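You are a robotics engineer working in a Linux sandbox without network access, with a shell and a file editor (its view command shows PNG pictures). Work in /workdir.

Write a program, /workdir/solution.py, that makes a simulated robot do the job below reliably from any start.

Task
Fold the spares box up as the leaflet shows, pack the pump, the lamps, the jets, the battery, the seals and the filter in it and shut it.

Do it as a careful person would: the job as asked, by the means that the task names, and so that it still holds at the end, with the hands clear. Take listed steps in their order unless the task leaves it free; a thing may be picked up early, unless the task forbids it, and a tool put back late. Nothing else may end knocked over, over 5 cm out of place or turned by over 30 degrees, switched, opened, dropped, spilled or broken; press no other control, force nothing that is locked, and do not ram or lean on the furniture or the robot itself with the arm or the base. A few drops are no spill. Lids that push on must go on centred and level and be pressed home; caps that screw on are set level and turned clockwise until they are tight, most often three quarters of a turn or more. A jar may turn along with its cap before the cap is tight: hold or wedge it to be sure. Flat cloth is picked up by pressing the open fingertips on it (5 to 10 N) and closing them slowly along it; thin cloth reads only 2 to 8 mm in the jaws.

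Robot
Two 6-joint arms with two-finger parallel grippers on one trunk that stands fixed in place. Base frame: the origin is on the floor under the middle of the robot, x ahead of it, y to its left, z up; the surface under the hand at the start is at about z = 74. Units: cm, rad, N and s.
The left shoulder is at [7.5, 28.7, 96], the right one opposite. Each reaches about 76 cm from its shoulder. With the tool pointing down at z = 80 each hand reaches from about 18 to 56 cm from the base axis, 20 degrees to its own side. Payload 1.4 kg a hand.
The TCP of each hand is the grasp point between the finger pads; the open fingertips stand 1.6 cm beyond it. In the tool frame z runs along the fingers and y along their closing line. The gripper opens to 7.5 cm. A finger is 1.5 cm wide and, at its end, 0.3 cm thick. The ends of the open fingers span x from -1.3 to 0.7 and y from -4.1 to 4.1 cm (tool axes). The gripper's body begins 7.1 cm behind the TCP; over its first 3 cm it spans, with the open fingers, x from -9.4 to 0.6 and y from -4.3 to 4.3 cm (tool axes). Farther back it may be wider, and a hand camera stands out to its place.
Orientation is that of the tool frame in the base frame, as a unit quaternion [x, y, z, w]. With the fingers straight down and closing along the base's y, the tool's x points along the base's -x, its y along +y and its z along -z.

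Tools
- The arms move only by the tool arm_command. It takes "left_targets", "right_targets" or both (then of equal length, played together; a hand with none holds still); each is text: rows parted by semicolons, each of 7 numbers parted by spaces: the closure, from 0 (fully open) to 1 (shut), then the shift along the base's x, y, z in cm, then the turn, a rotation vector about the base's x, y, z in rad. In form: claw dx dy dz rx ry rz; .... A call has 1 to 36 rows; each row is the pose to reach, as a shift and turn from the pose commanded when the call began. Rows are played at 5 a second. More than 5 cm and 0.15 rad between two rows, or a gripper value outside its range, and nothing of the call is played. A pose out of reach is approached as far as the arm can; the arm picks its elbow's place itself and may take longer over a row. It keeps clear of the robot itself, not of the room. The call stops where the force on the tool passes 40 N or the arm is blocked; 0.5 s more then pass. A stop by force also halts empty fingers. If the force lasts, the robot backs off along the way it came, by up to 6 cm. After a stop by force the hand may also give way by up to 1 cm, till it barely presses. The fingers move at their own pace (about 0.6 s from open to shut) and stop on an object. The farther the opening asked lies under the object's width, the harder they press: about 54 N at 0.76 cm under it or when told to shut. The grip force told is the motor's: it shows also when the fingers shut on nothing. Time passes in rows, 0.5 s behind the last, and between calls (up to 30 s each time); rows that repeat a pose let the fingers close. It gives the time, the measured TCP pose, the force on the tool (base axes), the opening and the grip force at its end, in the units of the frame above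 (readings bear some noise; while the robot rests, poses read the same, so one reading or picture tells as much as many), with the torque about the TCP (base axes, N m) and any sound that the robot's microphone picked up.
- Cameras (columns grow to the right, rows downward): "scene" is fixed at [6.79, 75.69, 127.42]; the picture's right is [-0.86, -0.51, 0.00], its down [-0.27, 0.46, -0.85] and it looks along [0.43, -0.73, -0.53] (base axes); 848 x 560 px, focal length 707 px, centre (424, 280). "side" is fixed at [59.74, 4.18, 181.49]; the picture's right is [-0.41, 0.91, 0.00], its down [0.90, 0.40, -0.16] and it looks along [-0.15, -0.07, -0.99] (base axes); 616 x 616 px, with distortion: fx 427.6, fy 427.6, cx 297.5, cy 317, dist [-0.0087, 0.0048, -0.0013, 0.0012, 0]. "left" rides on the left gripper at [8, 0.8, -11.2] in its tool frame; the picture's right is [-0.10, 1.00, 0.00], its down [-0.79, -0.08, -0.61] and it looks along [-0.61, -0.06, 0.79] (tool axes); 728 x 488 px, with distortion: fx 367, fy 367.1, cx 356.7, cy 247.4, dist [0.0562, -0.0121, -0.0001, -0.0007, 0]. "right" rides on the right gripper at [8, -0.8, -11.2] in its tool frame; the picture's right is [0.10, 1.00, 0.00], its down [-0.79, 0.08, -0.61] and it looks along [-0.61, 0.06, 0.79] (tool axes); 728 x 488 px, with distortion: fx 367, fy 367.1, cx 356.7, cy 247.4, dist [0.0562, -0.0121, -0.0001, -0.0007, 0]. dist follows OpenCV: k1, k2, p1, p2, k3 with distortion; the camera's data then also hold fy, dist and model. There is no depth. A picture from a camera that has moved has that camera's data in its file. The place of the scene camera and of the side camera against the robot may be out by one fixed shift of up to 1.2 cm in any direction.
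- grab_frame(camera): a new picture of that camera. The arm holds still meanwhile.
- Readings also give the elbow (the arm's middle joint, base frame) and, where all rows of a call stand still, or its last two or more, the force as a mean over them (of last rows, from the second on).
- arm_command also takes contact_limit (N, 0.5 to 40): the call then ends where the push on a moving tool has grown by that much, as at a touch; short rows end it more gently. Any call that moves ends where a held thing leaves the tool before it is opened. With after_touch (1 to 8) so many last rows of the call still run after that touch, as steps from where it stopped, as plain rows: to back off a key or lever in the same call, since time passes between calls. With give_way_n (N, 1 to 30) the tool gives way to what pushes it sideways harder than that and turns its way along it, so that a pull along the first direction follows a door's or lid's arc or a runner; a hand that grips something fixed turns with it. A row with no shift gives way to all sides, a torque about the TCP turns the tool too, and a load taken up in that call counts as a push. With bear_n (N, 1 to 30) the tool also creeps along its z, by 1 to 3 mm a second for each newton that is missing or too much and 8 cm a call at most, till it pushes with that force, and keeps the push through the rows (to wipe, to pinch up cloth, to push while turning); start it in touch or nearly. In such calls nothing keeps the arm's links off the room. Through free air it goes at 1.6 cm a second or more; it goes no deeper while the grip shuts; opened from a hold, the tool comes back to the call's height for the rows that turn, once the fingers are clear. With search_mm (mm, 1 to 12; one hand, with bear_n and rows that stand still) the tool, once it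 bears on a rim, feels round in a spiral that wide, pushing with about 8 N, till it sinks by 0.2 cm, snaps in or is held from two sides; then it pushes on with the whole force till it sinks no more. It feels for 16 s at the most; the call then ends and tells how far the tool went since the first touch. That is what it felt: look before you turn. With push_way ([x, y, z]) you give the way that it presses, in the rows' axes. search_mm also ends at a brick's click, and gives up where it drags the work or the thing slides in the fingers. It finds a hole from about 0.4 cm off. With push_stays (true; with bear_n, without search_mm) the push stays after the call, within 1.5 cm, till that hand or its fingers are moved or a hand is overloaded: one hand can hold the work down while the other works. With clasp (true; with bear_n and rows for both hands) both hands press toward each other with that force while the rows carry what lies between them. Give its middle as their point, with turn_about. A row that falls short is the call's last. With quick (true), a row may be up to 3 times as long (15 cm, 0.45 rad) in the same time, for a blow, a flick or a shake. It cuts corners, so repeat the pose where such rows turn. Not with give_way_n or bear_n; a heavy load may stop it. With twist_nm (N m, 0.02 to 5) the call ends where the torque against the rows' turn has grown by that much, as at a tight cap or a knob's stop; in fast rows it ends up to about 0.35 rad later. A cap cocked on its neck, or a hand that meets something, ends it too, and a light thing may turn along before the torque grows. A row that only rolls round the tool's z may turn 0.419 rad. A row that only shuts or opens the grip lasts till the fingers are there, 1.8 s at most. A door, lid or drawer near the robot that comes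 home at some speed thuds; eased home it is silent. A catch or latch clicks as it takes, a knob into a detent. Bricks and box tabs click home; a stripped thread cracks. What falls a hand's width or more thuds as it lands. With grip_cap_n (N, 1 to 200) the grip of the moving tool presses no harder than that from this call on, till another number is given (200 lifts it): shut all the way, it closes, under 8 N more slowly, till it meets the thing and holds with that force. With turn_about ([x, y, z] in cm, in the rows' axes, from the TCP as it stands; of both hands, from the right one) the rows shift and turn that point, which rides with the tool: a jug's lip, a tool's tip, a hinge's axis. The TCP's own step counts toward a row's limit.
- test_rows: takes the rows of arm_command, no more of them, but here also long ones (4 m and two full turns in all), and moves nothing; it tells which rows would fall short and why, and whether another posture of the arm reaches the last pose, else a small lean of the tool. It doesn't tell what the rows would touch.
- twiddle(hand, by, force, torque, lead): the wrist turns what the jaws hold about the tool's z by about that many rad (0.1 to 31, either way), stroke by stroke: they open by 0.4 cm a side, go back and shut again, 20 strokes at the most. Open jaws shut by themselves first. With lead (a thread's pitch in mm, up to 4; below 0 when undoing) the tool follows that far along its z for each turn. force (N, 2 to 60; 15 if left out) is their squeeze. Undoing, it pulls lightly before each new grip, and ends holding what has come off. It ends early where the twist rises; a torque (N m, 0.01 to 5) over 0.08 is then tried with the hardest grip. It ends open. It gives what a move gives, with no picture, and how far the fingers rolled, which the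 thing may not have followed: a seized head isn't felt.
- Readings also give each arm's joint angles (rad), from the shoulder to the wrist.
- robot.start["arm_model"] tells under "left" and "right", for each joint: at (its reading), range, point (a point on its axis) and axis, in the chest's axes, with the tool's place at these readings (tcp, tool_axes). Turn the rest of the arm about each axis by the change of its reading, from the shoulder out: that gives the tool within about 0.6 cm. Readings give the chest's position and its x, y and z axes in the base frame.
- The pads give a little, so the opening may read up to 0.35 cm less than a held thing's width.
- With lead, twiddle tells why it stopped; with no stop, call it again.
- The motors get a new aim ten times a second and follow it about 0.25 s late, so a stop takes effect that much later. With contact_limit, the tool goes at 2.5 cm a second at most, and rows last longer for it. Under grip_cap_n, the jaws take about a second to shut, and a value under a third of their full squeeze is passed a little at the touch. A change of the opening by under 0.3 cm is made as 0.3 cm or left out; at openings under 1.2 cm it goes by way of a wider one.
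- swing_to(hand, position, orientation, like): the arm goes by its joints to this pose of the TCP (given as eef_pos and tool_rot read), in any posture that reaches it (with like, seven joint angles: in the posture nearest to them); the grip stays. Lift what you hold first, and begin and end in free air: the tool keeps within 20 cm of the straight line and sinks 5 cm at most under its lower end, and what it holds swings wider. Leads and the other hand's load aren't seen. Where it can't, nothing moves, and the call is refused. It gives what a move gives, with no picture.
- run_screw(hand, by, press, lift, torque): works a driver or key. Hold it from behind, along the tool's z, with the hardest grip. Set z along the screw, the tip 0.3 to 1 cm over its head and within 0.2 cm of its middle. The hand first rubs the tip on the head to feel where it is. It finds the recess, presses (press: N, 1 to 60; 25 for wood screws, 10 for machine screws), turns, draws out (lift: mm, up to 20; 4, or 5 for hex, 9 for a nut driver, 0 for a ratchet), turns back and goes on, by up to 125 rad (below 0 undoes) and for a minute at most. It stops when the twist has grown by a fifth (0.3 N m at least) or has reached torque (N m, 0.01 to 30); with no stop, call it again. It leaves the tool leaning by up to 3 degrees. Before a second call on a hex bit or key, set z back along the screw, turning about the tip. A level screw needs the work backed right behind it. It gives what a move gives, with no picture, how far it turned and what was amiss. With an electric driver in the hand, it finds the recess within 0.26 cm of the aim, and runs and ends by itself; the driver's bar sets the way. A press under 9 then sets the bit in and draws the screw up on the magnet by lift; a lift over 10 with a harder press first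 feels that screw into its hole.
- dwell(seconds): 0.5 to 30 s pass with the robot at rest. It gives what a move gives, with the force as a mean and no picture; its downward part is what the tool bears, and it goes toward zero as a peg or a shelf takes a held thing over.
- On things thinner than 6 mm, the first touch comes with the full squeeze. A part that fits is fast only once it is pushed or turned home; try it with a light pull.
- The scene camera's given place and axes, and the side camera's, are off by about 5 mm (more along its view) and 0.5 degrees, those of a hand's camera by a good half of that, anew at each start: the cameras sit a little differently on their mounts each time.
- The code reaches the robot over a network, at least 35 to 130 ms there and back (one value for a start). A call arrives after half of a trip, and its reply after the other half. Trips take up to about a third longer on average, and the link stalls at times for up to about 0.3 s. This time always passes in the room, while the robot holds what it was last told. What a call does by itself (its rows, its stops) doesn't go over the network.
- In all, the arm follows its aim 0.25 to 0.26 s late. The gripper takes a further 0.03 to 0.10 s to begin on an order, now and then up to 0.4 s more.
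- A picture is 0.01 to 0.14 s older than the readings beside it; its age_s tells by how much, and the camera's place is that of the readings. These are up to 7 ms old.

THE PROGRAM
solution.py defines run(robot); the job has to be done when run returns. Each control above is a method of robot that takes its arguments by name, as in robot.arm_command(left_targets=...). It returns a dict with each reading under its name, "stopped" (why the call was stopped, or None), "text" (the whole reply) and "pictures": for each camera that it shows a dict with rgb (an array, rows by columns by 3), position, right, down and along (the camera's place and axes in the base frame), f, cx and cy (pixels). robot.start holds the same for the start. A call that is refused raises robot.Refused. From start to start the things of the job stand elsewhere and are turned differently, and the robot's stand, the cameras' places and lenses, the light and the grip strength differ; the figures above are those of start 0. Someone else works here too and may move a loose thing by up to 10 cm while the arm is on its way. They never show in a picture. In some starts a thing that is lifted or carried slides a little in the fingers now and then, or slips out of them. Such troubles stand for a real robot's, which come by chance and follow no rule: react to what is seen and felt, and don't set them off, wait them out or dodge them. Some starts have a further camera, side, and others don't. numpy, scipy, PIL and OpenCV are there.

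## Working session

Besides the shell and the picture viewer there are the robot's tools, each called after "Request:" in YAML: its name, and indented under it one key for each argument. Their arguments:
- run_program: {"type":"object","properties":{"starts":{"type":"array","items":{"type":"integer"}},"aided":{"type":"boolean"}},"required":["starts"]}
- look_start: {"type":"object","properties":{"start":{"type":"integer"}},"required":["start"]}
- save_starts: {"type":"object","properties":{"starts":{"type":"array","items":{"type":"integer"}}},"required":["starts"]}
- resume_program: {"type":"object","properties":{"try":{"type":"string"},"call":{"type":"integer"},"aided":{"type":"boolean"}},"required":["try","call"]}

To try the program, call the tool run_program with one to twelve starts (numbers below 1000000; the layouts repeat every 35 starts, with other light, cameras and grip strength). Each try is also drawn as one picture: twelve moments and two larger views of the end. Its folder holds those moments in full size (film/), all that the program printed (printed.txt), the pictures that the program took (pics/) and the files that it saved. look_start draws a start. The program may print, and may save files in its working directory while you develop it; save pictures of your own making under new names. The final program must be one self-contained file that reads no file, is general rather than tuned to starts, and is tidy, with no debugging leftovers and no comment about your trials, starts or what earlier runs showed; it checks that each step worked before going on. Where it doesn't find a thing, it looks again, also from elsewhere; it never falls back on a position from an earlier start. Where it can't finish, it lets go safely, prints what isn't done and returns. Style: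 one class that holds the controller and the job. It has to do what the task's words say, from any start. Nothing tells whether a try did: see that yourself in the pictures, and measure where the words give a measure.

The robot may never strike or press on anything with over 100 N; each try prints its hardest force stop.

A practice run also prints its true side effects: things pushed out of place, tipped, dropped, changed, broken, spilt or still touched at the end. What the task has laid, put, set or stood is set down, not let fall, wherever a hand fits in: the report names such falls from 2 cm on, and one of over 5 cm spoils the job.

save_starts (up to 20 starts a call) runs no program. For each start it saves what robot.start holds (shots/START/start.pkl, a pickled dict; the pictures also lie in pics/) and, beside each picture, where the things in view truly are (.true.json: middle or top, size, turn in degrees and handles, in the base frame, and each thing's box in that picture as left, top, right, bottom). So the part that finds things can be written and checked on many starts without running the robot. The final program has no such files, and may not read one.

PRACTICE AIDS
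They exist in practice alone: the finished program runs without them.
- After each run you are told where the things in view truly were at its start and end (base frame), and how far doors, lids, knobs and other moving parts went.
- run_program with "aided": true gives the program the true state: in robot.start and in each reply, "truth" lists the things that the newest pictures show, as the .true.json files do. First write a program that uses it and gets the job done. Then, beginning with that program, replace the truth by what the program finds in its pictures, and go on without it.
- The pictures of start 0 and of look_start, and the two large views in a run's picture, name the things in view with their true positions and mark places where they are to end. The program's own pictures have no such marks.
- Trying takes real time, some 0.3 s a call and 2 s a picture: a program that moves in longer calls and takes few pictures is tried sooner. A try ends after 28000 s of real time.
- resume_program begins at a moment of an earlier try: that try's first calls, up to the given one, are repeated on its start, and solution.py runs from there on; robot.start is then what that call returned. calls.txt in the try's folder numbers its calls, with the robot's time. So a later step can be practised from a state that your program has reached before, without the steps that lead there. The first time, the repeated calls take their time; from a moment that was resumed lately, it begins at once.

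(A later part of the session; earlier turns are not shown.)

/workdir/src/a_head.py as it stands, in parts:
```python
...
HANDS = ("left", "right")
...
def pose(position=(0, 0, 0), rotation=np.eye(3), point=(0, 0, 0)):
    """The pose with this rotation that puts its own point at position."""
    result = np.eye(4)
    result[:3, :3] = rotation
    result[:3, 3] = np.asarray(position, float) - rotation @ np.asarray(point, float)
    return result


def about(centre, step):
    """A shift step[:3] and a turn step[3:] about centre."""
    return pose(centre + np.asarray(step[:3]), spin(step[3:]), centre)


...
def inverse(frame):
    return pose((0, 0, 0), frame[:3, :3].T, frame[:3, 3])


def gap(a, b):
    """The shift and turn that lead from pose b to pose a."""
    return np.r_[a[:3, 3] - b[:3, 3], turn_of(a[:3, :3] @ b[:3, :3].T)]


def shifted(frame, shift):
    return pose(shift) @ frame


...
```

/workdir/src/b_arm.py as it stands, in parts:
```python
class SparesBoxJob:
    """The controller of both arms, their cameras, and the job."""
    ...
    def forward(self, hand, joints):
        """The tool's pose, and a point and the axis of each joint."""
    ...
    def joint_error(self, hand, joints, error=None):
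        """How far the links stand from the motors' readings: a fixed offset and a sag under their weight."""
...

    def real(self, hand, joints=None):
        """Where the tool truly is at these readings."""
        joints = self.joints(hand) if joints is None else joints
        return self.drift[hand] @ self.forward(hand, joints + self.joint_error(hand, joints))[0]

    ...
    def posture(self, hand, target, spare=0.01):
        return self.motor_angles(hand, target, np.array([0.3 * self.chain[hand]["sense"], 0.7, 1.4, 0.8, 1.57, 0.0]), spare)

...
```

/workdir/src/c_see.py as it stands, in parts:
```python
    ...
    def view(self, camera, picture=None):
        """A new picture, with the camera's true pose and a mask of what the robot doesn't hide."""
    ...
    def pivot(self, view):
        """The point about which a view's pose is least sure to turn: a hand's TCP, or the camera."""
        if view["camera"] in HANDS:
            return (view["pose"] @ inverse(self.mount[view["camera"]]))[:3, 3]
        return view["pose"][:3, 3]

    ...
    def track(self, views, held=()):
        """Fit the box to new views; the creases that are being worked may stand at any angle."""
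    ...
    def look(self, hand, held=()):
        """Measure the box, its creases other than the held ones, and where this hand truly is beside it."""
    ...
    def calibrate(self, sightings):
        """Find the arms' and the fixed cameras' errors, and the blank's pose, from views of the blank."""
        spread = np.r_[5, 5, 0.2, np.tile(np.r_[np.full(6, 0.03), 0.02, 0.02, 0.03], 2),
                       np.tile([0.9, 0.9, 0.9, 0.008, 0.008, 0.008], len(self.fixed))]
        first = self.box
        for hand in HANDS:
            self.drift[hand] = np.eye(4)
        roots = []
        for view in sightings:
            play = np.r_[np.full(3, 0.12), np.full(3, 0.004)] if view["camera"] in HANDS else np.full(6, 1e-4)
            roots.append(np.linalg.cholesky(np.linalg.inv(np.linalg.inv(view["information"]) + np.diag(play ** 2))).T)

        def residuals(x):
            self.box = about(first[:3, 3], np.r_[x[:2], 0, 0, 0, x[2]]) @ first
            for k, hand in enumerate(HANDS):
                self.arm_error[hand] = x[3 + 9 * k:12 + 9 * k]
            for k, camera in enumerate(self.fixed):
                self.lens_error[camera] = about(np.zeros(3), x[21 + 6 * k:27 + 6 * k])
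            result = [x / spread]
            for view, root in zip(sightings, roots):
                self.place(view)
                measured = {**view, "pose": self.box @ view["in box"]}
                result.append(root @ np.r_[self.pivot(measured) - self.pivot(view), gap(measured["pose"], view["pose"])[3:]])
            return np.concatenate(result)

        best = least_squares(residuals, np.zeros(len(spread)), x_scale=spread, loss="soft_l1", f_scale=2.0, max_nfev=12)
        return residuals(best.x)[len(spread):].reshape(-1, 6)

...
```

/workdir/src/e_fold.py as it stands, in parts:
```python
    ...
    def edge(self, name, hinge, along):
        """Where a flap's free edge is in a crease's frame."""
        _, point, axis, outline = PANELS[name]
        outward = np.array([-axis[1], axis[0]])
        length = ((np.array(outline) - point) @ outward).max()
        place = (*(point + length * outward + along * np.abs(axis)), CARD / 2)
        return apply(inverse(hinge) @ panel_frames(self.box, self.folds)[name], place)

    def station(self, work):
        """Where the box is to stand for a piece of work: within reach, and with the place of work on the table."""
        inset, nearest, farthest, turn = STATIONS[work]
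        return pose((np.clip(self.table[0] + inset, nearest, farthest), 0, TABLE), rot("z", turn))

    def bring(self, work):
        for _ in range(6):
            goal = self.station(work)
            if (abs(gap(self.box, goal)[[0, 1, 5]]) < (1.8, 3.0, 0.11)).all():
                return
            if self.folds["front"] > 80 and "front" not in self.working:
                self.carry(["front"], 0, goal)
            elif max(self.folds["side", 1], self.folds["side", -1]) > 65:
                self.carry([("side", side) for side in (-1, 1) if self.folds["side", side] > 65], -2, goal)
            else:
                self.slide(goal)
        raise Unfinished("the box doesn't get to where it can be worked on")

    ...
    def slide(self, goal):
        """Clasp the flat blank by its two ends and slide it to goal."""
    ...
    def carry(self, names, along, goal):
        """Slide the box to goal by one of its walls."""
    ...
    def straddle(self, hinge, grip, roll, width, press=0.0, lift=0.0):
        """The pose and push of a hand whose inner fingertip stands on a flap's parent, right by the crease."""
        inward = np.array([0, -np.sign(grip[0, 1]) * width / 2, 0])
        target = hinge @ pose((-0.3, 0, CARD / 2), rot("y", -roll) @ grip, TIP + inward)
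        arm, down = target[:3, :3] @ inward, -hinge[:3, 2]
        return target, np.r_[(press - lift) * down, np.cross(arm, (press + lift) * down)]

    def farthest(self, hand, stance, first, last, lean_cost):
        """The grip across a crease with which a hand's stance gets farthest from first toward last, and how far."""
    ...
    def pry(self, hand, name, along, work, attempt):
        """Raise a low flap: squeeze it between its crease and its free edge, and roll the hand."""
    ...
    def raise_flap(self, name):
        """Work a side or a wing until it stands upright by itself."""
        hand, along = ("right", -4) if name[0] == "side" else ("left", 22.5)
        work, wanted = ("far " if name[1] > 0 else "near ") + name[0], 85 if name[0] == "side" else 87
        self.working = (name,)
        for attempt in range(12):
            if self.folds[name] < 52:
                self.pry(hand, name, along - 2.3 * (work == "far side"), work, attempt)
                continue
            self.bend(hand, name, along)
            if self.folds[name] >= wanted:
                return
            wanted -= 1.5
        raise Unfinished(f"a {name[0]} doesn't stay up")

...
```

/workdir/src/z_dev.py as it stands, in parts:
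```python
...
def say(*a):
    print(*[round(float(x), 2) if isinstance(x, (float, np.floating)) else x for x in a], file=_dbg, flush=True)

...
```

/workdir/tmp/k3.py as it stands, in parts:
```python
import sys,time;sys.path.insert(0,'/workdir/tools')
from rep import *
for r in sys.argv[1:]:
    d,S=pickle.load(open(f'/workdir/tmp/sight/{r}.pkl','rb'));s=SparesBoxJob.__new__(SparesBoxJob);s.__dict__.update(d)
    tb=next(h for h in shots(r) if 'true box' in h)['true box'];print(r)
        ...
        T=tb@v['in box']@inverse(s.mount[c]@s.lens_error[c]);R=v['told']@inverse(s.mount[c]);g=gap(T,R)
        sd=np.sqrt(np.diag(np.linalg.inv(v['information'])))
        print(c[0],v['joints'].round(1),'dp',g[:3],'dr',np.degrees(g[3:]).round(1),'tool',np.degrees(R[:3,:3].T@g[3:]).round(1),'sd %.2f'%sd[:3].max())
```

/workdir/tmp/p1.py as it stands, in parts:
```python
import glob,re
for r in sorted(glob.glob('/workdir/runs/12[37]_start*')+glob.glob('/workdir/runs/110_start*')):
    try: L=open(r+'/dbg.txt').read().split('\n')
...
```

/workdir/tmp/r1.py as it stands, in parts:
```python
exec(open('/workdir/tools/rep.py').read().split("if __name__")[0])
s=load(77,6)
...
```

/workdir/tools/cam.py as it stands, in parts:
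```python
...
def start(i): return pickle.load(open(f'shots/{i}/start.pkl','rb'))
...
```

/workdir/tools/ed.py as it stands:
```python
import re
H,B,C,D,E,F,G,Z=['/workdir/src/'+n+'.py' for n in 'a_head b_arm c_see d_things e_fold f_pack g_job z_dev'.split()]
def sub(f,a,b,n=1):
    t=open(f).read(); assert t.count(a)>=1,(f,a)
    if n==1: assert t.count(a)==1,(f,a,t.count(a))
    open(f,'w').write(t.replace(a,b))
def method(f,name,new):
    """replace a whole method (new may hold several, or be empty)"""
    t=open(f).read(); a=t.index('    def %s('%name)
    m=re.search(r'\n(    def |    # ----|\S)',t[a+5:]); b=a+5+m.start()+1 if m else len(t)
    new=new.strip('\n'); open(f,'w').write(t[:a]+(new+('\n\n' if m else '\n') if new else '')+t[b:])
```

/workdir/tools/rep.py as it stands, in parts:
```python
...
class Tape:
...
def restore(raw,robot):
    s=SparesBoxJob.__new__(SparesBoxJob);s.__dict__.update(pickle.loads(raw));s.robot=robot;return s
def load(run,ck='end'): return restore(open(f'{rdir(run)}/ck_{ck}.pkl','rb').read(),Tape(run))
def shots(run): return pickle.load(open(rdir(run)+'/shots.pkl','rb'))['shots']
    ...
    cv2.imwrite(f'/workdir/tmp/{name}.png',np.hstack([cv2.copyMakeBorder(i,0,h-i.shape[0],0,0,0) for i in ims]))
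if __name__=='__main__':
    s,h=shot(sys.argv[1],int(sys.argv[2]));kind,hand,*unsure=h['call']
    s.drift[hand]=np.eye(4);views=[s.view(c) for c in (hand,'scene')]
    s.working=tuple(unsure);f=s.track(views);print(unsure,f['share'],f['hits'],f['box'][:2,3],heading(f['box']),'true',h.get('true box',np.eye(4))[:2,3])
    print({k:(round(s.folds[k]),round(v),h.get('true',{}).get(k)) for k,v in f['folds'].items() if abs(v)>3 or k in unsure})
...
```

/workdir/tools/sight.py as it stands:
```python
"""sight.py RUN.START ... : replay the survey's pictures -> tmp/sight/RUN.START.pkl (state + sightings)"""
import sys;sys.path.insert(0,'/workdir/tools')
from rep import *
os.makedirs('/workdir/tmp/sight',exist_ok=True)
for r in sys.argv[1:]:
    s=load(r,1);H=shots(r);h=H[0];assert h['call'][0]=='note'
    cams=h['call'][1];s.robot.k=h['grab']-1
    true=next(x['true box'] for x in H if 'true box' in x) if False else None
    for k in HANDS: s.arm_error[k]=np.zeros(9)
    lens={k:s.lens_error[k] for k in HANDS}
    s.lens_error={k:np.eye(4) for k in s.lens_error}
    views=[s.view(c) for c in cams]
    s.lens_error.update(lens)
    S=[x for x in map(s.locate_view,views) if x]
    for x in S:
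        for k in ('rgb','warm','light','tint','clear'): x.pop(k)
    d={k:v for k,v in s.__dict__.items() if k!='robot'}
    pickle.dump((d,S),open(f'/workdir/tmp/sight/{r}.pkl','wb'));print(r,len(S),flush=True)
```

```bash
cd /workdir && cat > tmp/k4.py <<'EOF'
import sys,time;sys.path.insert(0,'/workdir/tools')
from rep import *
import scipy.optimize as so
def run(r,base=0,tool=0,cam=0,fixed=False,play=(0.12,0.004),sag=(0.02,0.02,0.03),off=0.03,gain=0):
    d,S=pickle.load(open(f'/workdir/tmp/sight/{r}.pkl','rb'));s=SparesBoxJob.__new__(SparesBoxJob);s.__dict__.update(d)
    tb=next(h for h in shots(r) if 'true box' in h)['true box']
    e=1e-6
    arm=np.r_[np.full(6,off),sag,np.full(3,base+e),np.full(3,tool+e),np.full(3,cam+e),np.full(6,gain+e)];n=len(arm)
    spread=np.r_[(e,e,e) if fixed else (5,5,.2),arm,arm,np.tile([.9,.9,.9,.008,.008,.008],len(s.fixed))]
    roots=[np.linalg.cholesky(np.linalg.inv(np.linalg.inv(v['information'])+np.diag((np.repeat(play,3) if v['camera'] in HANDS else np.full(6,1e-4))**2))).T for v in S]
    def res(y):
        x=y*spread;box=about(tb[:3,3],np.r_[x[:2],0,0,0,x[2]])@tb;out=[y];res.box=box
        for v,root in zip(S,roots):
            c=v['camera']
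            if c in HANDS:
                p=x[3+n*HANDS.index(c):][:n];q=v['joints']
                P=pose(p[9:12])@s.forward(c,q+s.joint_error(c,q,p[:9])+p[18:24]*(q-(0.3,0.7,1.4,0.8,1.57,0)))[0]@pose(p[12:15])@s.mount[c]@s.lens_error[c]@about(np.zeros(3),np.r_[0,0,0,p[15:18]])
            else: P=v['told']@about(np.zeros(3),x[3+2*n+6*s.fixed.index(c):][:6])
            m={**v,'pose':box@v['in box']};w={**v,'pose':P}
            out.append(root@np.r_[s.pivot(m)-s.pivot(w),gap(m['pose'],P)[3:]])
        return np.concatenate(out)
    b=so.least_squares(res,np.zeros(len(spread)),max_nfev=5,method='lm') if 0 else None
    y=np.zeros(len(spread))
    for it in range(3):
        r0=res(y)
        if it<2: J=np.array([(res(y+1e-3*u)-r0)/1e-3 if sp>2*e else np.r_[u,np.zeros(len(r0)-len(u))] for u,sp in zip(np.eye(len(y)),spread)]).T
        w=np.ones(len(r0)) if it==0 else (1+(r0/2)**2)**-.25
        y=y-np.linalg.lstsq(J*w[:,None],r0*w,rcond=None)[0]
    r0=res(y);x=y*spread
    return (4*(np.sqrt(1+(r0/2)**2)-1)).sum(),gap(res.box,tb)[[0,1,5]]*(1,1,57.3),x[3:3+2*n].reshape(2,n),r0[len(y):].reshape(-1,6)
if __name__=='__main__':
  for r in sys.argv[1:]:
    for name,k in (('now',{}),('base',dict(base=1.5)),('tool',dict(tool=1.5)),('base+cam',dict(base=1.5,cam=.005)),('base+gain',dict(base=1.5,gain=.01))):
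        c,e,x,_=run(r,**k);c2,_,x,_=run(r,fixed=True,**k)
        print(r,name,'free %.0f fixed %.0f'%(c,c2),'err',e,*[f"{np.degrees(p[:9]).round(1)} {p[9:12] if 'base' in k else p[12:15]}" for p in x],flush=True)
EOF
(python3 tmp/k4.py 127.73 127.76 > tmp/s1.txt &); python3 tmp/k4.py 127.78 123.67 | sed -E 's/ +/ /g'; sleep 2; sed -E 's/ +/ /g' tmp/s1.txt
```

```text
127.78 now free 95 fixed 178 err [-1.57 -1.72 -2.78] [ 1.8 -3. 1.9 -3.4 3.1 1.1 1.5 0.4 -0.3] [0. 0. 0.] [-0.7 6.3 -5.7 6.8 1.6 -0.9 -2. -0.8 2.6] [0. 0. 0.]
127.78 base free 48 fixed 48 err [-0.36 -0.12 -0.03] [ 0.6 -1.6 1. -3.5 3. -0.1 1.3 -0.1 1. ] [-0.94 -0.62 0.35] [ 0.3 -2.1 2.8 3.8 1.6 -0. 0.9 0.3 1.2] [ 2.9 0.53 -0.13]
127.78 tool free 86 fixed 155 err [-1.58 -1.64 -2.73] [ 1.5 -3. 1.6 -3.1 3.1 0.9 1.6 0.2 -0.2] [ 0.07 -0.27 0.12] [-0.6 5.8 -3.3 4.6 1.6 -0.9 -1.9 -0.2 1.2] [-0.69 -0.2 -0.81]
127.78 base+cam free 45 fixed 46 err [-0.36 -0.12 -0.03] [ 0.5 -1.5 0.9 -3.4 3. 0.1 1.3 -0.1 1.1] [-0.94 -0.62 0.32] [ 0.3 -1.9 2.7 4. 1.7 0.2 0.7 0.2 1. ] [ 2.89 0.51 -0.23]
127.78 base+gain free 41 fixed 41 err [-0.32 -0.13 -0.02] [ 0.6 -0.7 0.4 -2.8 3. -0.2 0.5 -0.3 0.2] [-1.07 -0.61 0.11] [ 0.1 -1.3 2.2 4.5 1.6 -0.2 0. 0.3 0.3] [ 2.76 0.59 -0.42]
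123.67 now free 72 fixed 152 err [-1.35 1.56 2.6 ] [-1.1 4.1 -3.9 4.8 -0.9 -2.7 -0.9 -0.5 3.5] [0. 0. 0.] [ 0.7 -3.6 3.3 -3.5 -0.2 1.1 1.3 0.5 -0.6] [0. 0. 0.]
123.67 base free 50 fixed 53 err [-0.27 0.9 0.69] [ 0.4 -1.8 1.5 3.4 -0.9 -1.2 0.9 0.3 1.2] [ 2.38 0.33 -0.29] [-0.6 -1.7 1.4 -3. -0.3 -0.1 1. -0.1 0.8] [-1.14 0.5 0.27]
123.67 tool free 70 fixed 136 err [-1.37 1.71 2.68] [-0.7 4.1 -2.4 3. -0.9 -2.2 -0.9 0.1 2.4] [-0.31 0.41 -0.81] [ 0.3 -4.2 2.7 -2.7 -0.2 0.8 1.6 0.4 -0.1] [0.05 0.28 0.44]
123.67 base+cam free 48 fixed 51 err [-0.27 0.9 0.69] [ 0.4 -1.7 1.3 3.6 -1. -1. 0.9 0.3 1.3] [ 2.38 0.35 -0.31] [-0.6 -1.5 1.2 -2.8 -0.2 -0. 1. -0.1 0.8] [-1.16 0.5 0.22]
123.67 base+gain free 44 fixed 47 err [-0.24 0.91 0.7 ] [ 0.4 -1.1 0.9 3.8 -1. -1.2 0.4 0.4 0.7] [ 2.24 0.35 -0.4 ] [-0.4 -0.6 0.8 -2.4 -0.3 -0. 0.1 -0.3 -0. ] [-1.26 0.45 0.06]
127.73 now free 61 fixed 102 err [ 0.53 -1.38 -1.61] [ 0.4 -5.5 4.6 -5.4 -0.8 1.5 2.3 0.4 -0.4] [0. 0. 0.] [ 0.2 1.9 -2.5 2.6 2. -0.2 -0.1 -0.2 3.8] [0. 0. 0.]
127.73 base free 39 fixed 40 err [-0.4 -0.3 0.01] [ 0.1 -2. 1. -4.2 -0.8 1.2 1.1 -0.2 0.4] [-1.35 0.27 -0.08] [ 0.4 -1.2 0.8 1.2 1.9 0.1 0.9 0.3 1.7] [0.94 0.35 0.03]
127.73 tool free 58 fixed 92 err [ 0.49 -1.35 -1.47] [ 0.4 -5.1 3.9 -4.8 -0.8 1.4 2.1 0.1 -0.2] [ 0.26 -0.15 0.16] [ 0. 1.9 -1.7 1.8 2. -0.3 -0.1 -0.2 2. ] [-0.19 0.08 -0.38]
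127.73 base+cam free 35 fixed 36 err [-0.4 -0.29 0.01] [ 0.1 -1.8 0.8 -3.9 -0.9 1.4 1. -0.2 0.6] [-1.37 0.27 -0.1 ] [ 0.4 -1.1 0.8 1.3 2.1 0.2 0.8 0.2 1.3] [ 0.95 0.34 -0.04]
127.73 base+gain free 34 fixed 34 err [-0.34 -0.29 0.02] [ 0.1 -0.8 0.4 -3.8 -0.8 1.1 0.2 -0.2 0. ] [-1.58 0.27 -0.14] [ 0.5 -0.6 0.1 1.9 1.9 0. 0.5 0.1 0.5] [ 0.8 0.32 -0.19]
127.76 now free 73 fixed 120 err [-0.18 1.44 1.99] [ 0.9 2.7 -3. 3.4 2.7 -6.1 -0.5 -0.7 2.7] [0. 0. 0.] [ 0.6 -4.5 4. -4.9 0.3 1.9 1.6 0.7 -0.7] [0. 0. 0.]
127.76 base free 42 fixed 42 err [-0.46 -0.03 -0.01] [ 1.3 -1.3 1.6 1.4 2.7 -5.8 0.9 0.1 1.1] [ 1.47 -0.5 0.25] [-0.4 -2.7 1.3 -3.4 0.2 1. 1.3 0. 0.9] [-1.07 0.29 -0.28]
127.76 tool free 66 fixed 100 err [-0.15 1.28 1.79] [ 0.6 2.6 -2.1 2.5 2.6 -6.4 -0.5 -0.2 1.9] [-0.43 -0.06 -0.39] [ 0.5 -4.7 3.2 -3.9 0.3 1.8 1.8 0.4 -0.1] [0.21 0.16 0.42]
127.76 base+cam free 39 fixed 39 err [-0.46 -0.04 -0.01] [ 1.3 -1.2 1.3 1.7 2.9 -5.6 0.8 0.1 1. ] [ 1.45 -0.48 0.1 ] [-0.4 -2.7 1.3 -3.4 0.2 1. 1.2 0. 0.9] [-1.08 0.3 -0.29]
127.76 base+gain free 34 fixed 34 err [-0.41 -0.04 -0.01] [ 1.2 -0.4 0.7 2.1 2.7 -5.9 0.2 -0. 0.2] [ 1.22 -0.49 0.06] [-0.4 -1.5 0.8 -2.8 0.2 1. 0.2 -0.1 0. ] [-1.21 0.29 -0.47]
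```

```bash
cd /workdir && grep -n "arm_error\|joint_error\|self.drift\[" src/*.py && grep -n "ease" src/e_fold.py | head
```

```text
src/b_arm.py:15:        self.arm_error = {hand: np.zeros(9) for hand in HANDS}
src/b_arm.py:106:    def joint_error(self, hand, joints, error=None):
src/b_arm.py:108:        error = self.arm_error[hand] if error is None else error
src/b_arm.py:119:        return self.drift[hand] @ self.forward(hand, joints + self.joint_error(hand, joints))[0]
src/b_arm.py:143:            joints, miss = self.solve(hand, inverse(self.drift[hand]) @ target, joints, self.joint_error(hand, joints), limits)
src/c_see.py:289:            self.drift[hand] = np.eye(4)
src/c_see.py:295:                self.drift[hand], self.watcher = views[0]["pose"] @ inverse(told), hand
src/c_see.py:327:            self.drift[hand] = np.eye(4)
src/c_see.py:336:                self.arm_error[hand] = x[3 + 9 * k:12 + 9 * k]
src/e_fold.py:211:        self.drift[hand] = shifted(self.drift[hand], (0, 0, felt))
5:        """A crease's frame: x leads out over the flat panel, y along the crease, z off the parent."""
12:        """Where a flap's free edge is in a crease's frame."""
91:        """The pose of a hand that pinches a flap from its free edge, the fingertips so far from the crease."""
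111:    def release(self, hand, grip):
124:        self.release("right", self.aim("right"))
182:        """The pose and push of a hand whose inner fingertip stands on a flap's parent, right by the crease."""
189:        """The grip across a crease with which a hand's stance gets farthest from first toward last, and how far."""
201:            raise Unfinished(f"the {hand} hand can't reach the crease")
215:        """Raise a low flap: squeeze it between its crease and its free edge, and roll the hand."""
263:        self.release(hand, upright)
```

```bash
cd /workdir && cat > tmp/e2.py <<'EOF'
import sys;sys.path.insert(0,'/workdir/tools')
from ed import *
sub(B,'np.zeros(9) for hand in HANDS}','np.zeros(12) for hand in HANDS}')
sub(B,'''    def joint_error(self, hand, joints, error=None):
        """How far the links stand from the motors' readings: a fixed offset and a sag under their weight."""
        error = self.arm_error[hand] if error is None else error
''','''    def joint_error(self, hand, joints):
        """How far the links stand from the motors' readings: a fixed offset and a sag under their weight."""
        error = self.arm_error[hand]
''')
sub(B,'''    def real(self, hand, joints=None):''','''    def footing(self, hand):
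        """How far a whole arm stands from its given place: a fixed shift, and what the last look has added."""
        return self.drift[hand] @ pose(self.arm_error[hand][9:])

    def real(self, hand, joints=None):''')
sub(B,'return self.drift[hand] @ self.forward(hand, joints + self.joint_error','return self.footing(hand) @ self.forward(hand, joints + self.joint_error')
sub(B,'inverse(self.drift[hand]) @ target','inverse(self.footing(hand)) @ target')
sub(C,'np.tile(np.r_[np.full(6, 0.03), 0.02, 0.02, 0.03], 2),','np.tile(np.repeat((0.03, 0.05, 0.02, 1.5), 3), 2),')
sub(C,'x[3 + 9 * k:12 + 9 * k]','x[3 + 12 * k:15 + 12 * k]')
sub(C,'x[21 + 6 * k:27 + 6 * k]','x[27 + 6 * k:33 + 6 * k]')
sub(C,'''        best = least_squares(residuals, np.zeros(len(spread)), x_scale=spread, loss="soft_l1", f_scale=2.0, max_nfev=12)
''','''        rough = least_squares(residuals, np.zeros(len(spread)), x_scale=spread, max_nfev=8)
        best = least_squares(residuals, rough.x, x_scale=spread, loss="soft_l1", f_scale=2.0, max_nfev=12)
''')
sub(Z,'''s.__dict__.update(d)
            if s.done > 6:''','''s.__dict__.update(d)
            s.arm_error = {h: np.r_[e, np.zeros(12 - len(e))] for h, e in s.arm_error.items()}
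            if s.done > 6:''')
sub('/workdir/tools/rep.py','s.robot=robot;return s','s.robot=robot\n    s.arm_error={h:np.r_[e,np.zeros(12-len(e))] for h,e in s.arm_error.items()};return s')
EOF
python3 tmp/e2.py && sed -i 's/np.zeros(9)/np.zeros(12)/' tools/sight.py && cat > tmp/k5.py <<'EOF'
import sys,time;sys.path.insert(0,'/workdir/tools')
from rep import *
for r in sys.argv[1:]:
    d,S=pickle.load(open(f'/workdir/tmp/sight/{r}.pkl','rb'));c=SparesBoxJob.__new__(SparesBoxJob);c.__dict__.update(d)
    c.arm_error={h:np.zeros(12) for h in HANDS}
    b0=c.box.copy();t=time.process_time();res=c.calibrate(S);n=np.linalg.norm(res,axis=1)
    H=[h for h in shots(r) if h['call'][0]=='look'];tb=next(h for h in H if 'true box' in h)['true box']
    print(r,'cpu %.1f'%(time.process_time()-t),'err',gap(c.box,tb)[[0,1,5]]*(1,1,57),'res',n[:2],'rms %.1f'%np.sqrt((n[2:]**2).mean()))
    out={0:[],1:[]}
    for h in H[::max(1,len(H)//14)]:
        for new in (0,1):
            s=restore(h['state'],Tape(r,h['grab']));hand=h['call'][1];s.working=tuple(h['call'][2:])
            if new: s.arm_error,s.lens_error=c.arm_error,c.lens_error;s.box=c.box@inverse(b0)@s.box
            s.drift[hand]=np.eye(4);views=[s.view(k) for k in (hand,'scene')];p0=views[0]['pose'].copy();f=s.track(views,h.get('held',()))
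            M=inverse(s.mount[hand]);g=gap(views[0]['pose']@M,p0@M)
            out[new].append((f['first share'],np.linalg.norm(g[:3]),57*np.linalg.norm(g[3:])))
    for k in out: a=np.array(out[k]);print('   ','old new'.split()[k],'share mean %.2f min %.2f | drift mean %.2f max %.2f | rot mean %.2f max %.2f'%(a[:,0].mean(),a[:,0].min(),a[:,1].mean(),a[:,1].max(),a[:,2].mean(),a[:,2].max()),flush=True)
EOF
(python3 tmp/k5.py 127.73 127.76 127.80 123.68 > tmp/s1.txt 2>&1 &); python3 tmp/k5.py 127.78 123.67 127.72 123.47; sleep 10; cat tmp/s1.txt
```

```text
127.78 cpu 3.3 err [-0.38 -0.12 -0.04] res [0.3  0.54] rms 2.0
    old share mean 0.78 min 0.45 | drift mean 0.49 max 1.14 | rot mean 1.24 max 2.34
    new share mean 0.86 min 0.56 | drift mean 0.35 max 0.71 | rot mean 0.50 max 0.97
123.67 cpu 3.4 err [-0.27  0.91  0.69] res [0.35 0.3 ] rms 2.2
    old share mean 0.92 min 0.80 | drift mean 0.57 max 0.82 | rot mean 0.77 max 1.31
    new share mean 0.93 min 0.78 | drift mean 0.27 max 0.57 | rot mean 0.44 max 0.85
127.72 cpu 3.4 err [-0.66 -0.42 -0.19] res [0.19 0.31] rms 2.6
    old share mean 0.86 min 0.62 | drift mean 0.45 max 0.72 | rot mean 0.74 max 1.11
    new share mean 0.86 min 0.61 | drift mean 0.29 max 0.54 | rot mean 0.59 max 1.27
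123.47 cpu 3.2 err [-0.35 -0.49  0.07] res [0.33 0.61] rms 1.7
    old share mean 0.84 min 0.48 | drift mean 0.28 max 0.55 | rot mean 0.41 max 0.62
    new share mean 0.84 min 0.46 | drift mean 0.33 max 0.67 | rot mean 0.38 max 0.78
127.73 cpu 2.9 err [-0.4  -0.31  0.01] res [0.29 0.52] rms 1.9
    old share mean 0.83 min 0.46 | drift mean 0.63 max 1.14 | rot mean 0.98 max 1.59
    new share mean 0.88 min 0.50 | drift mean 0.29 max 0.69 | rot mean 0.34 max 0.67
127.76 cpu 3.4 err [-0.46 -0.02 -0.01] res [0.08 0.31] rms 1.8
    old share mean 0.82 min 0.53 | drift mean 0.59 max 1.01 | rot mean 1.42 max 1.97
    new share mean 0.90 min 0.55 | drift mean 0.30 max 0.67 | rot mean 0.36 max 0.66
127.80 cpu 3.1 err [0.41 0.16 0.07] res [0.18 0.21] rms 2.2
    old share mean 0.93 min 0.79 | drift mean 0.21 max 0.33 | rot mean 0.51 max 0.82
    new share mean 0.93 min 0.79 | drift mean 0.22 max 0.36 | rot mean 0.52 max 0.82
123.68 cpu 3.0 err [-0.37  0.46 -0.26] res [0.28 0.18] rms 2.2
    old share mean 0.86 min 0.42 | drift mean 0.31 max 0.49 | rot mean 0.46 max 0.78
    new share mean 0.86 min 0.46 | drift mean 0.27 max 0.45 | rot mean 0.47 max 1.04
```

```bash
cd /workdir
cat > exp/q2.py <<'EOF'
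class Exp(Dev):
    def exp(s):
        if s.done == 20:
            s.verbose, s.eye = ("tuck_flap", "lower_lid"), "scene"
            return super().exp()
        s.verbose, s.eye = ("pry", "land"), "right"
        s.look("right")
        for k in range(1, 4):
            s.pry("right", ("side", 1), -6.3, "far side", k)
EOF
python3 tools/build.py exp/q2.py 127.78:20 127.80:@133
```

```text
resume runs/127_start78 call 926
resume runs/127_start80 call 133
2209 lines
```

Request:
resume_program:
  try: "runs/127_start80"
  call: 133
  aided: true

```text
start 80: the program ran to its end; ended at 260 s after 58 calls; force stops 0; side effects: none; picture: runs/128_start80/film.png
truly, at the start (base frame, cm): spares box middle [34.9, 1.3, 74.1], turned -9.0 degrees; pump middle [64.8, 42.1, 75.0], turned -92.0 degrees; spares box inside top [34.9, 1.5, 74.3], turned -9.0 degrees; lamps middle [21.8, 36.0, 74.8], turned 100.0 degrees; jets middle [48.6, 41.2, 74.9], turned -56.0 degrees; battery middle [47.7, -23.5, 75.0], turned -49.0 degrees; seals middle [22.6, -26.4, 74.8], turned 124.0 degrees; filter middle [32.2, -39.1, 75.0], turned -131.0 degrees; spares box left front ear middle [20.6, -7.4, 74.1], turned to -0.0 degrees (shut 90.0, open 0.0); spares box front wall middle [33.2, -9.4, 74.1], turned to -0.0 degrees (shut 90.0, open 0.0); spares box wall top middle [32.8, -12.3, 74.1], turned to -0.0 degrees (shut 90.0, open 0.0); spares box left side middle [22.2, 3.3, 74.1], turned to 0.0 degrees (shut 90.0, open 0.0); spares box inner wall middle [32.4, -15.2, 74.1], turned to -0.0 degrees (shut 90.0, open 0.0); spares box lid flap middle [39.6, 31.9, 74.1], turned to 0.0 degrees (shut 90.0, open 0.0); spares box left back ear middle [23.9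, 13.9, 74.1], turned to 0.0 degrees (shut 90.0, open 0.0); spares box right front ear middle [45.9, -11.2, 74.1], turned to -0.0 degrees (shut 90.0, open 0.0)
truly, at the end (base frame, cm): spares box middle [40.8, 0.2, 74.1], turned -2.0 degrees; pump middle [64.8, 42.1, 75.0], turned -92.0 degrees; spares box inside top [40.8, 0.4, 74.3], turned -2.0 degrees; lamps middle [27.2, 43.7, 74.8], turned 34.0 degrees; jets middle [48.6, 41.2, 74.9], turned -56.0 degrees; battery middle [43.2, -29.6, 75.0], turned 0.0 degrees; seals middle [22.6, -26.4, 74.8], turned 124.0 degrees; filter middle [32.2, -39.1, 75.0], turned -131.0 degrees; spares box right front ear middle [52.8, -11.1, 75.4], turned to 0.2 degrees (shut 90.0, open 0.0); spares box right side middle [53.3, -0.3, 75.4], turned to 28.3 degrees (shut 90.0, open 0.0); spares box front wall middle [40.3, -10.6, 74.2], turned to 0.3 degrees (shut 90.0, open 0.0); spares box wall top middle [40.2, -13.6, 74.2], turned to -0.0 degrees (shut 90.0, open 0.0); spares box inner wall middle [40.1, -16.5, 74.2], turned to 0.1 degrees (shut 90.0, open 0.0); spares box right back ear middle [53.7, 10.4, 75.4], turned to 0.1 degrees (shut 90.0, open 0.0); spares box back wall middle [41.2, 11.0, 74.2], turned to 0.0 degrees (shut 90.0, open 0.0); leaflet middle [69.5, 13.9, 87.3], turned -94.0 degrees
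truly, parts that move: spares box left front ear turns from 90 (shut) to 0 (open) degrees: -0 at the start, -0 to 0.2 on the way, 0.2 at the end; spares box front wall turns from 90 (shut) to 0 (open) degrees: -0 at the start, -0.1 to 0.3 on the way, 0.3 at the end; spares box wall top turns from 90 (shut) to 0 (open) degrees: -0 at the start, -0 to 0.7 on the way, -0 at the end; spares box left side turns from 90 (shut) to 0 (open) degrees: 0 at the start, 0 to 0.1 on the way, 0.1 at the end; spares box inner wall turns from 90 (shut) to 0 (open) degrees: -0 at the start, -0 to 0.6 on the way, 0.1 at the end; spares box lid flap turns from 90 (shut) to 0 (open) degrees: 0 at the start, -0.1 to 0 on the way, -0 at the end; spares box left back ear turns from 90 (shut) to 0 (open) degrees: 0 at the start, 0 to 0 on the way, 0 at the end; spares box right front ear turns from 90 (shut) to 0 (open) degrees: -0 at the start, -0 to 0.2 on the way, 0.2 at the end
```

```bash
cd /workdir && cut -c1-170 runs/128_start80/dbg.txt; ls runs/128_start80/pics/*.png | wc -l
```

```text
  133 look r (40.5,0.3,-3) sh 0.99,0.92/389 dr -0.2,0.0,0.1 err -0.0,-0.1,0.1 S+=0(0) 
 136 t=190 pry right S+ far side
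    140 land:1371 r 13.2,-6.3,0.3 lag -0.4,0.3,-0.2 F -4,-1,12 w 6.53 | 
    142 land:1374 r 13.3,-6.5,-0.0 lag -1.1,0.1,-0.1 F -1,0,20 w 6.54 | 
    144 pry:1393 r 12.7,-6.5,-0.0 lag -1.1,-0.2,-0.1 F 0,2,17 w 5.33 | 
    147 pry:1403 r 10.5,-6.4,0.7 lag 1.0,0.1,1.4 F 3,3,5 w 1.06 | S+=2
    150 pry:1405 r 12.8,-6.3,6.7 lag 0.3,-0.0,0.6 F 2,1,-0 w 6.58 | S+=2
  150 look r (40.5,0.3,-3) sh 0.99,0.91/387 dr -0.2,0.0,0.1 err 0.0,-0.0,0.1 S+=1(2) 
 153 t=211 pry right S+ far side
    159 land:1371 r 13.4,-6.3,0.3 lag -0.2,-0.2,-0.2 F -2,-1,12 w 6.28 | S+=2
    161 land:1374 r 13.4,-6.5,-0.1 lag -0.8,-0.3,-0.1 F -1,-0,20 w 6.28 | S+=2
    163 pry:1393 r 12.8,-6.3,-0.1 lag -1.0,-0.4,-0.1 F -1,-1,19 w 5.01 | S+=2
    166 pry:1403 r 11.0,-6.5,0.8 lag 0.8,0.2,1.2 F -0,0,8 w 1.54 | S+=3
    169 pry:1405 r 12.9,-6.2,6.5 lag 0.3,-0.1,0.8 F 2,2,0 w 6.25 | S+=4
  169 look r (40.8,0.2,-3) sh 0.99,0.91/385 dr -0.2,0.0,0.1 err -0.0,-0.0,-0.5 S+=3(4) 
 172 t=235 pry right S+ far side
    178 land:1371 r 13.2,-6.4,0.2 lag -0.2,0.1,-0.2 F -2,-1,13 w 6.73 | S+=4
    180 land:1374 r 13.1,-6.5,-0.0 lag -0.8,-0.1,-0.1 F -3,1,20 w 6.72 | S+=4
    182 pry:1393 r 12.8,-6.6,-0.0 lag -1.3,-0.1,-0.1 F 0,-1,20 w 5.12 | S+=4
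    185 pry:1403 r 11.8,-6.2,2.6 lag -0.5,-0.1,-0.5 F 1,-0,12 w 3.52 | S+=56
    188 pry:1405 r 12.8,-6.4,6.6 lag 0.2,0.1,0.7 F -0,0,-1 w 6.78 | S+=28
  188 look r (40.8,0.1,-3) sh 0.96,0.90/376 dr -0.2,0.0,0.2 err -0.0,-0.1,-0.6 S+=27(28) 
23
```

```bash
cd /workdir && cat > tmp/p3.py <<'EOF'
import sys;sys.path.insert(0,'/workdir/tools')
from rep import *
rows=[]
for R in sorted(glob.glob('/workdir/runs/12[37]_start*')+glob.glob('/workdir/runs/110_start*')):
    r=R.split('/')[-1].replace('_start','.')
    try: H=[h for h in shots(r) if h['call'][0]=='look']
    except Exception: continue
    for name,hand,along in ((('side',1),'right',-6.3),(('wing',1),'left',22.5)):
        P=[]
        for h in H:
            if h['call'][1:]!=(hand,name) or name not in h.get('true',{}): continue
            s=restore(h['state'],None)
            if not (14<s.folds[name]-0<27 and pickle.loads(h['state'])['done'] in (2,4,9,10)): continue
            if s.folds[name]>21.5: continue
            T=inverse(s.hinge(name,along))@s.real(hand)
            A=s.real(hand);s.folds[name]=0
            hinge=s.hinge(name,along);edge=s.edge(name,hinge,along)
            try: _,g,roll=s.farthest(hand,lambda grip,roll:s.straddle(hinge,grip,roll,edge[0])[0],-3.3,46,0.6)
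            except Exception: continue
            lean=np.degrees(np.arccos(-g[2,2]));q=s.posture(hand,s.straddle(hinge,g,0,edge[0])[0])[0]
            P.append((round(h['true'][name]),round(lean),round(roll),round(q[2],2),round(s.box[0,3],1)))
        if P: rows.append((name[0],P[0][1],P[0][3],r,P[0][2],P[0][4],[p[0] for p in P],sorted({p[1] for p in P})))
for x in sorted(rows): print(*x)
EOF
python3 tmp/p3.py
```

```text
side 0 1.07 110.29 46 39.6 [3, 23] [0]
side 12 0.8 110.19 46 39.5 [0, 0, 0, 0, 1, 2, 2, 2, 21] [12, 24]
side 12 0.81 127.76 46 40.1 [0, 3, 2, 9] [12]
side 12 0.82 127.86 46 40.0 [5] [12]
side 12 0.85 110.33 46 39.4 [3, 4] [12]
side 12 0.85 127.102 46 39.5 [5, 24] [12]
side 12 0.86 123.65 46 40.4 [4] [12]
side 12 0.89 110.27 46 39.8 [1, 1, 2, 22] [0, 12]
side 12 0.91 110.30 46 39.8 [4] [12]
side 12 0.91 123.54 46 39.4 [4, 6] [12]
side 12 0.93 127.79 46 39.6 [21] [12]
side 12 0.94 110.17 46 39.4 [4] [12]
side 12 0.94 127.70 46 39.6 [6] [12]
side 12 0.94 127.74 46 38.8 [8] [12]
side 12 0.96 123.68 46 39.2 [23] [12]
side 12 0.97 110.24 46 39.0 [23] [12]
side 12 0.97 123.53 46 39.1 [20] [12]
side 12 0.98 123.36 46 38.6 [6] [12]
side 12 0.98 127.77 46 38.7 [21] [12]
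side 12 0.99 123.60 46 39.3 [6] [12]
side 12 1.0 110.25 46 39.2 [5] [12]
side 12 1.0 123.42 46 39.1 [4] [12]
side 12 1.0 127.72 46 39.4 [21] [12]
side 12 1.0 127.73 46 39.9 [21] [12]
side 12 1.01 110.28 46 38.8 [4] [12]
side 12 1.01 123.47 46 38.9 [6] [12]
side 12 1.02 123.67 46 38.7 [5] [12]
side 12 1.07 127.75 46 38.3 [0, 24] [12]
side 12 1.08 123.58 46 37.9 [5] [12]
side 12 1.09 110.12 46 37.6 [4, 24] [12]
side 24 1.06 127.80 46 40.3 [0, 0, 0, 0, 0, 0, 0, 0, 0, 1, 2, 26] [12, 24]
side 24 1.11 127.78 46 40.2 [0, 20] [12, 24]
wing 0 1.16 127.73 46 39.6 [9] [0]
wing 0 1.19 110.12 46 39.3 [17] [0]
wing 0 1.2 123.42 46 38.3 [7] [0]
wing 0 1.2 127.77 46 38.5 [9] [0]
wing 0 1.21 110.19 46 39.0 [6] [0]
wing 0 1.21 110.33 46 39.0 [5, 7] [0]
wing 0 1.23 110.24 46 39.3 [9] [0]
wing 0 1.23 110.28 46 38.3 [24] [0]
wing 0 1.23 127.102 46 40.1 [6] [0]
wing 0 1.24 123.47 46 39.1 [7] [0]
wing 0 1.25 110.27 46 38.0 [7] [0]
wing 0 1.25 123.58 46 39.1 [5] [0]
wing 0 1.25 123.60 46 39.0 [23] [0]
wing 0 1.25 123.65 46 38.9 [20] [0]
wing 0 1.25 127.70 46 39.6 [25] [0]
wing 0 1.26 110.29 46 37.9 [24] [0]
wing 0 1.26 123.53 46 38.3 [6] [0]
wing 0 1.26 123.54 46 38.4 [6] [0]
wing 0 1.26 127.80 46 38.4 [6] [0]
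wing 0 1.27 110.25 46 39.5 [20] [0]
wing 0 1.27 127.74 46 38.7 [9] [0]
wing 0 1.28 110.17 46 38.5 [8] [0]
wing 0 1.28 123.68 46 39.0 [10] [0]
wing 0 1.3 127.75 46 38.0 [23] [0]
wing 0 1.3 127.79 46 38.3 [8] [0]
wing 0 1.3 127.86 46 38.2 [6] [0]
wing 0 1.31 110.30 46 38.4 [19] [0]
wing 0 1.31 123.36 46 38.5 [7] [0]
wing 0 1.31 127.76 46 39.0 [23] [0]
wing 0 1.31 127.78 46 38.1 [0, 2, 2, 2, 12] [0]
wing 0 1.35 127.72 46 38.1 [10] [0]
wing 0 1.37 123.67 46 39.2 [0, 0, 0, 0, 0, 0, 0, 0, 0, 0, 0, 0, 0, 0, 0, 0, 0, 1, 1, 23] [0]
```

```bash
cd /workdir && cat > tmp/e3.py <<'EOF'
import sys;sys.path.insert(0,'/workdir/tools')
from ed import *
sub(E,'''    def bring(self, work):
        for _ in range(6):
            goal = self.station(work)
            if (abs(gap(self.box, goal)[[0, 1, 5]]) < (1.8, 3.0, 0.11)).all():
                return
            if self.folds["front"] > 80 and "front" not in self.working:
                self.carry(["front"], 0, goal)
            elif max(self.folds["side", 1], self.folds["side", -1]) > 65:
                self.carry([("side", side) for side in (-1, 1) if self.folds["side", side] > 65], -2, goal)
            else:
                self.slide(goal)
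        raise''','''    def shift_box(self, goal):
        """Take the box to goal by what it offers so far: its front wall, a side, or the ends of the blank."""
        if self.folds["front"] > 80 and "front" not in self.working:
            self.carry(["front"], 0, goal)
        elif max(self.folds["side", 1], self.folds["side", -1]) > 65:
            self.carry([("side", side) for side in (-1, 1) if self.folds["side", side] > 65], -2, goal)
        else:
            self.slide(goal)

    def bring(self, work):
        for _ in range(8):
            goal = self.station(work)
            if (abs(gap(self.box, goal)[[0, 1, 5]]) < (1.8, 3.0, 0.11)).all():
                return
            self.shift_box(goal)
        raise''')
sub(E,'''        for attempt in range(12):
            if self.folds[name] < 52:
''','''        for attempt in range(16):
            if self.folds[name] < 3 and attempt % 3 == 2:
                # A flap that won't start is tried with the arm in an easier posture.
                self.shift_box(shifted(self.station(work), (-0.7 * name[1], 0, 0)))
            if self.folds[name] < 52:
''')
EOF
python3 tmp/e3.py && cat > exp/q3.py <<'EOF'
class Exp(Dev):
    tries = 0
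    def mode(s):
        return int(abs(s.robot.start["left_eef_pos"][1]) * 100 + s.robot.start["right_eef_pos"][0] * 100 + 0.5) % 4
    def push_back_up(s, hold):
        super().push_back_up(hold)
        if s.done == 20 and s.tries == 1 and s.mode() in (1, 3):
            s.drift["left"] = shifted(s.drift["left"], (0, 0, 0.7))
    def lower_lid(s):
        s.tries += 1
        ease = super().lower_lid()
        say("  MODE", s.mode(), "try", s.tries, "ease", ease)
        return None if s.mode() == 2 and s.tries == 1 else ease
EOF
python3 tools/build.py exp/q3.py; grep -n "lower_lid\|push_back_up" src/z_dev.py
```

```text
2220 lines
158:for _n in ("pry", "bend", "tilt", "roll_front", "slide", "carry", "lift_lid", "push_back_up", "lower_lid", "search"):
```

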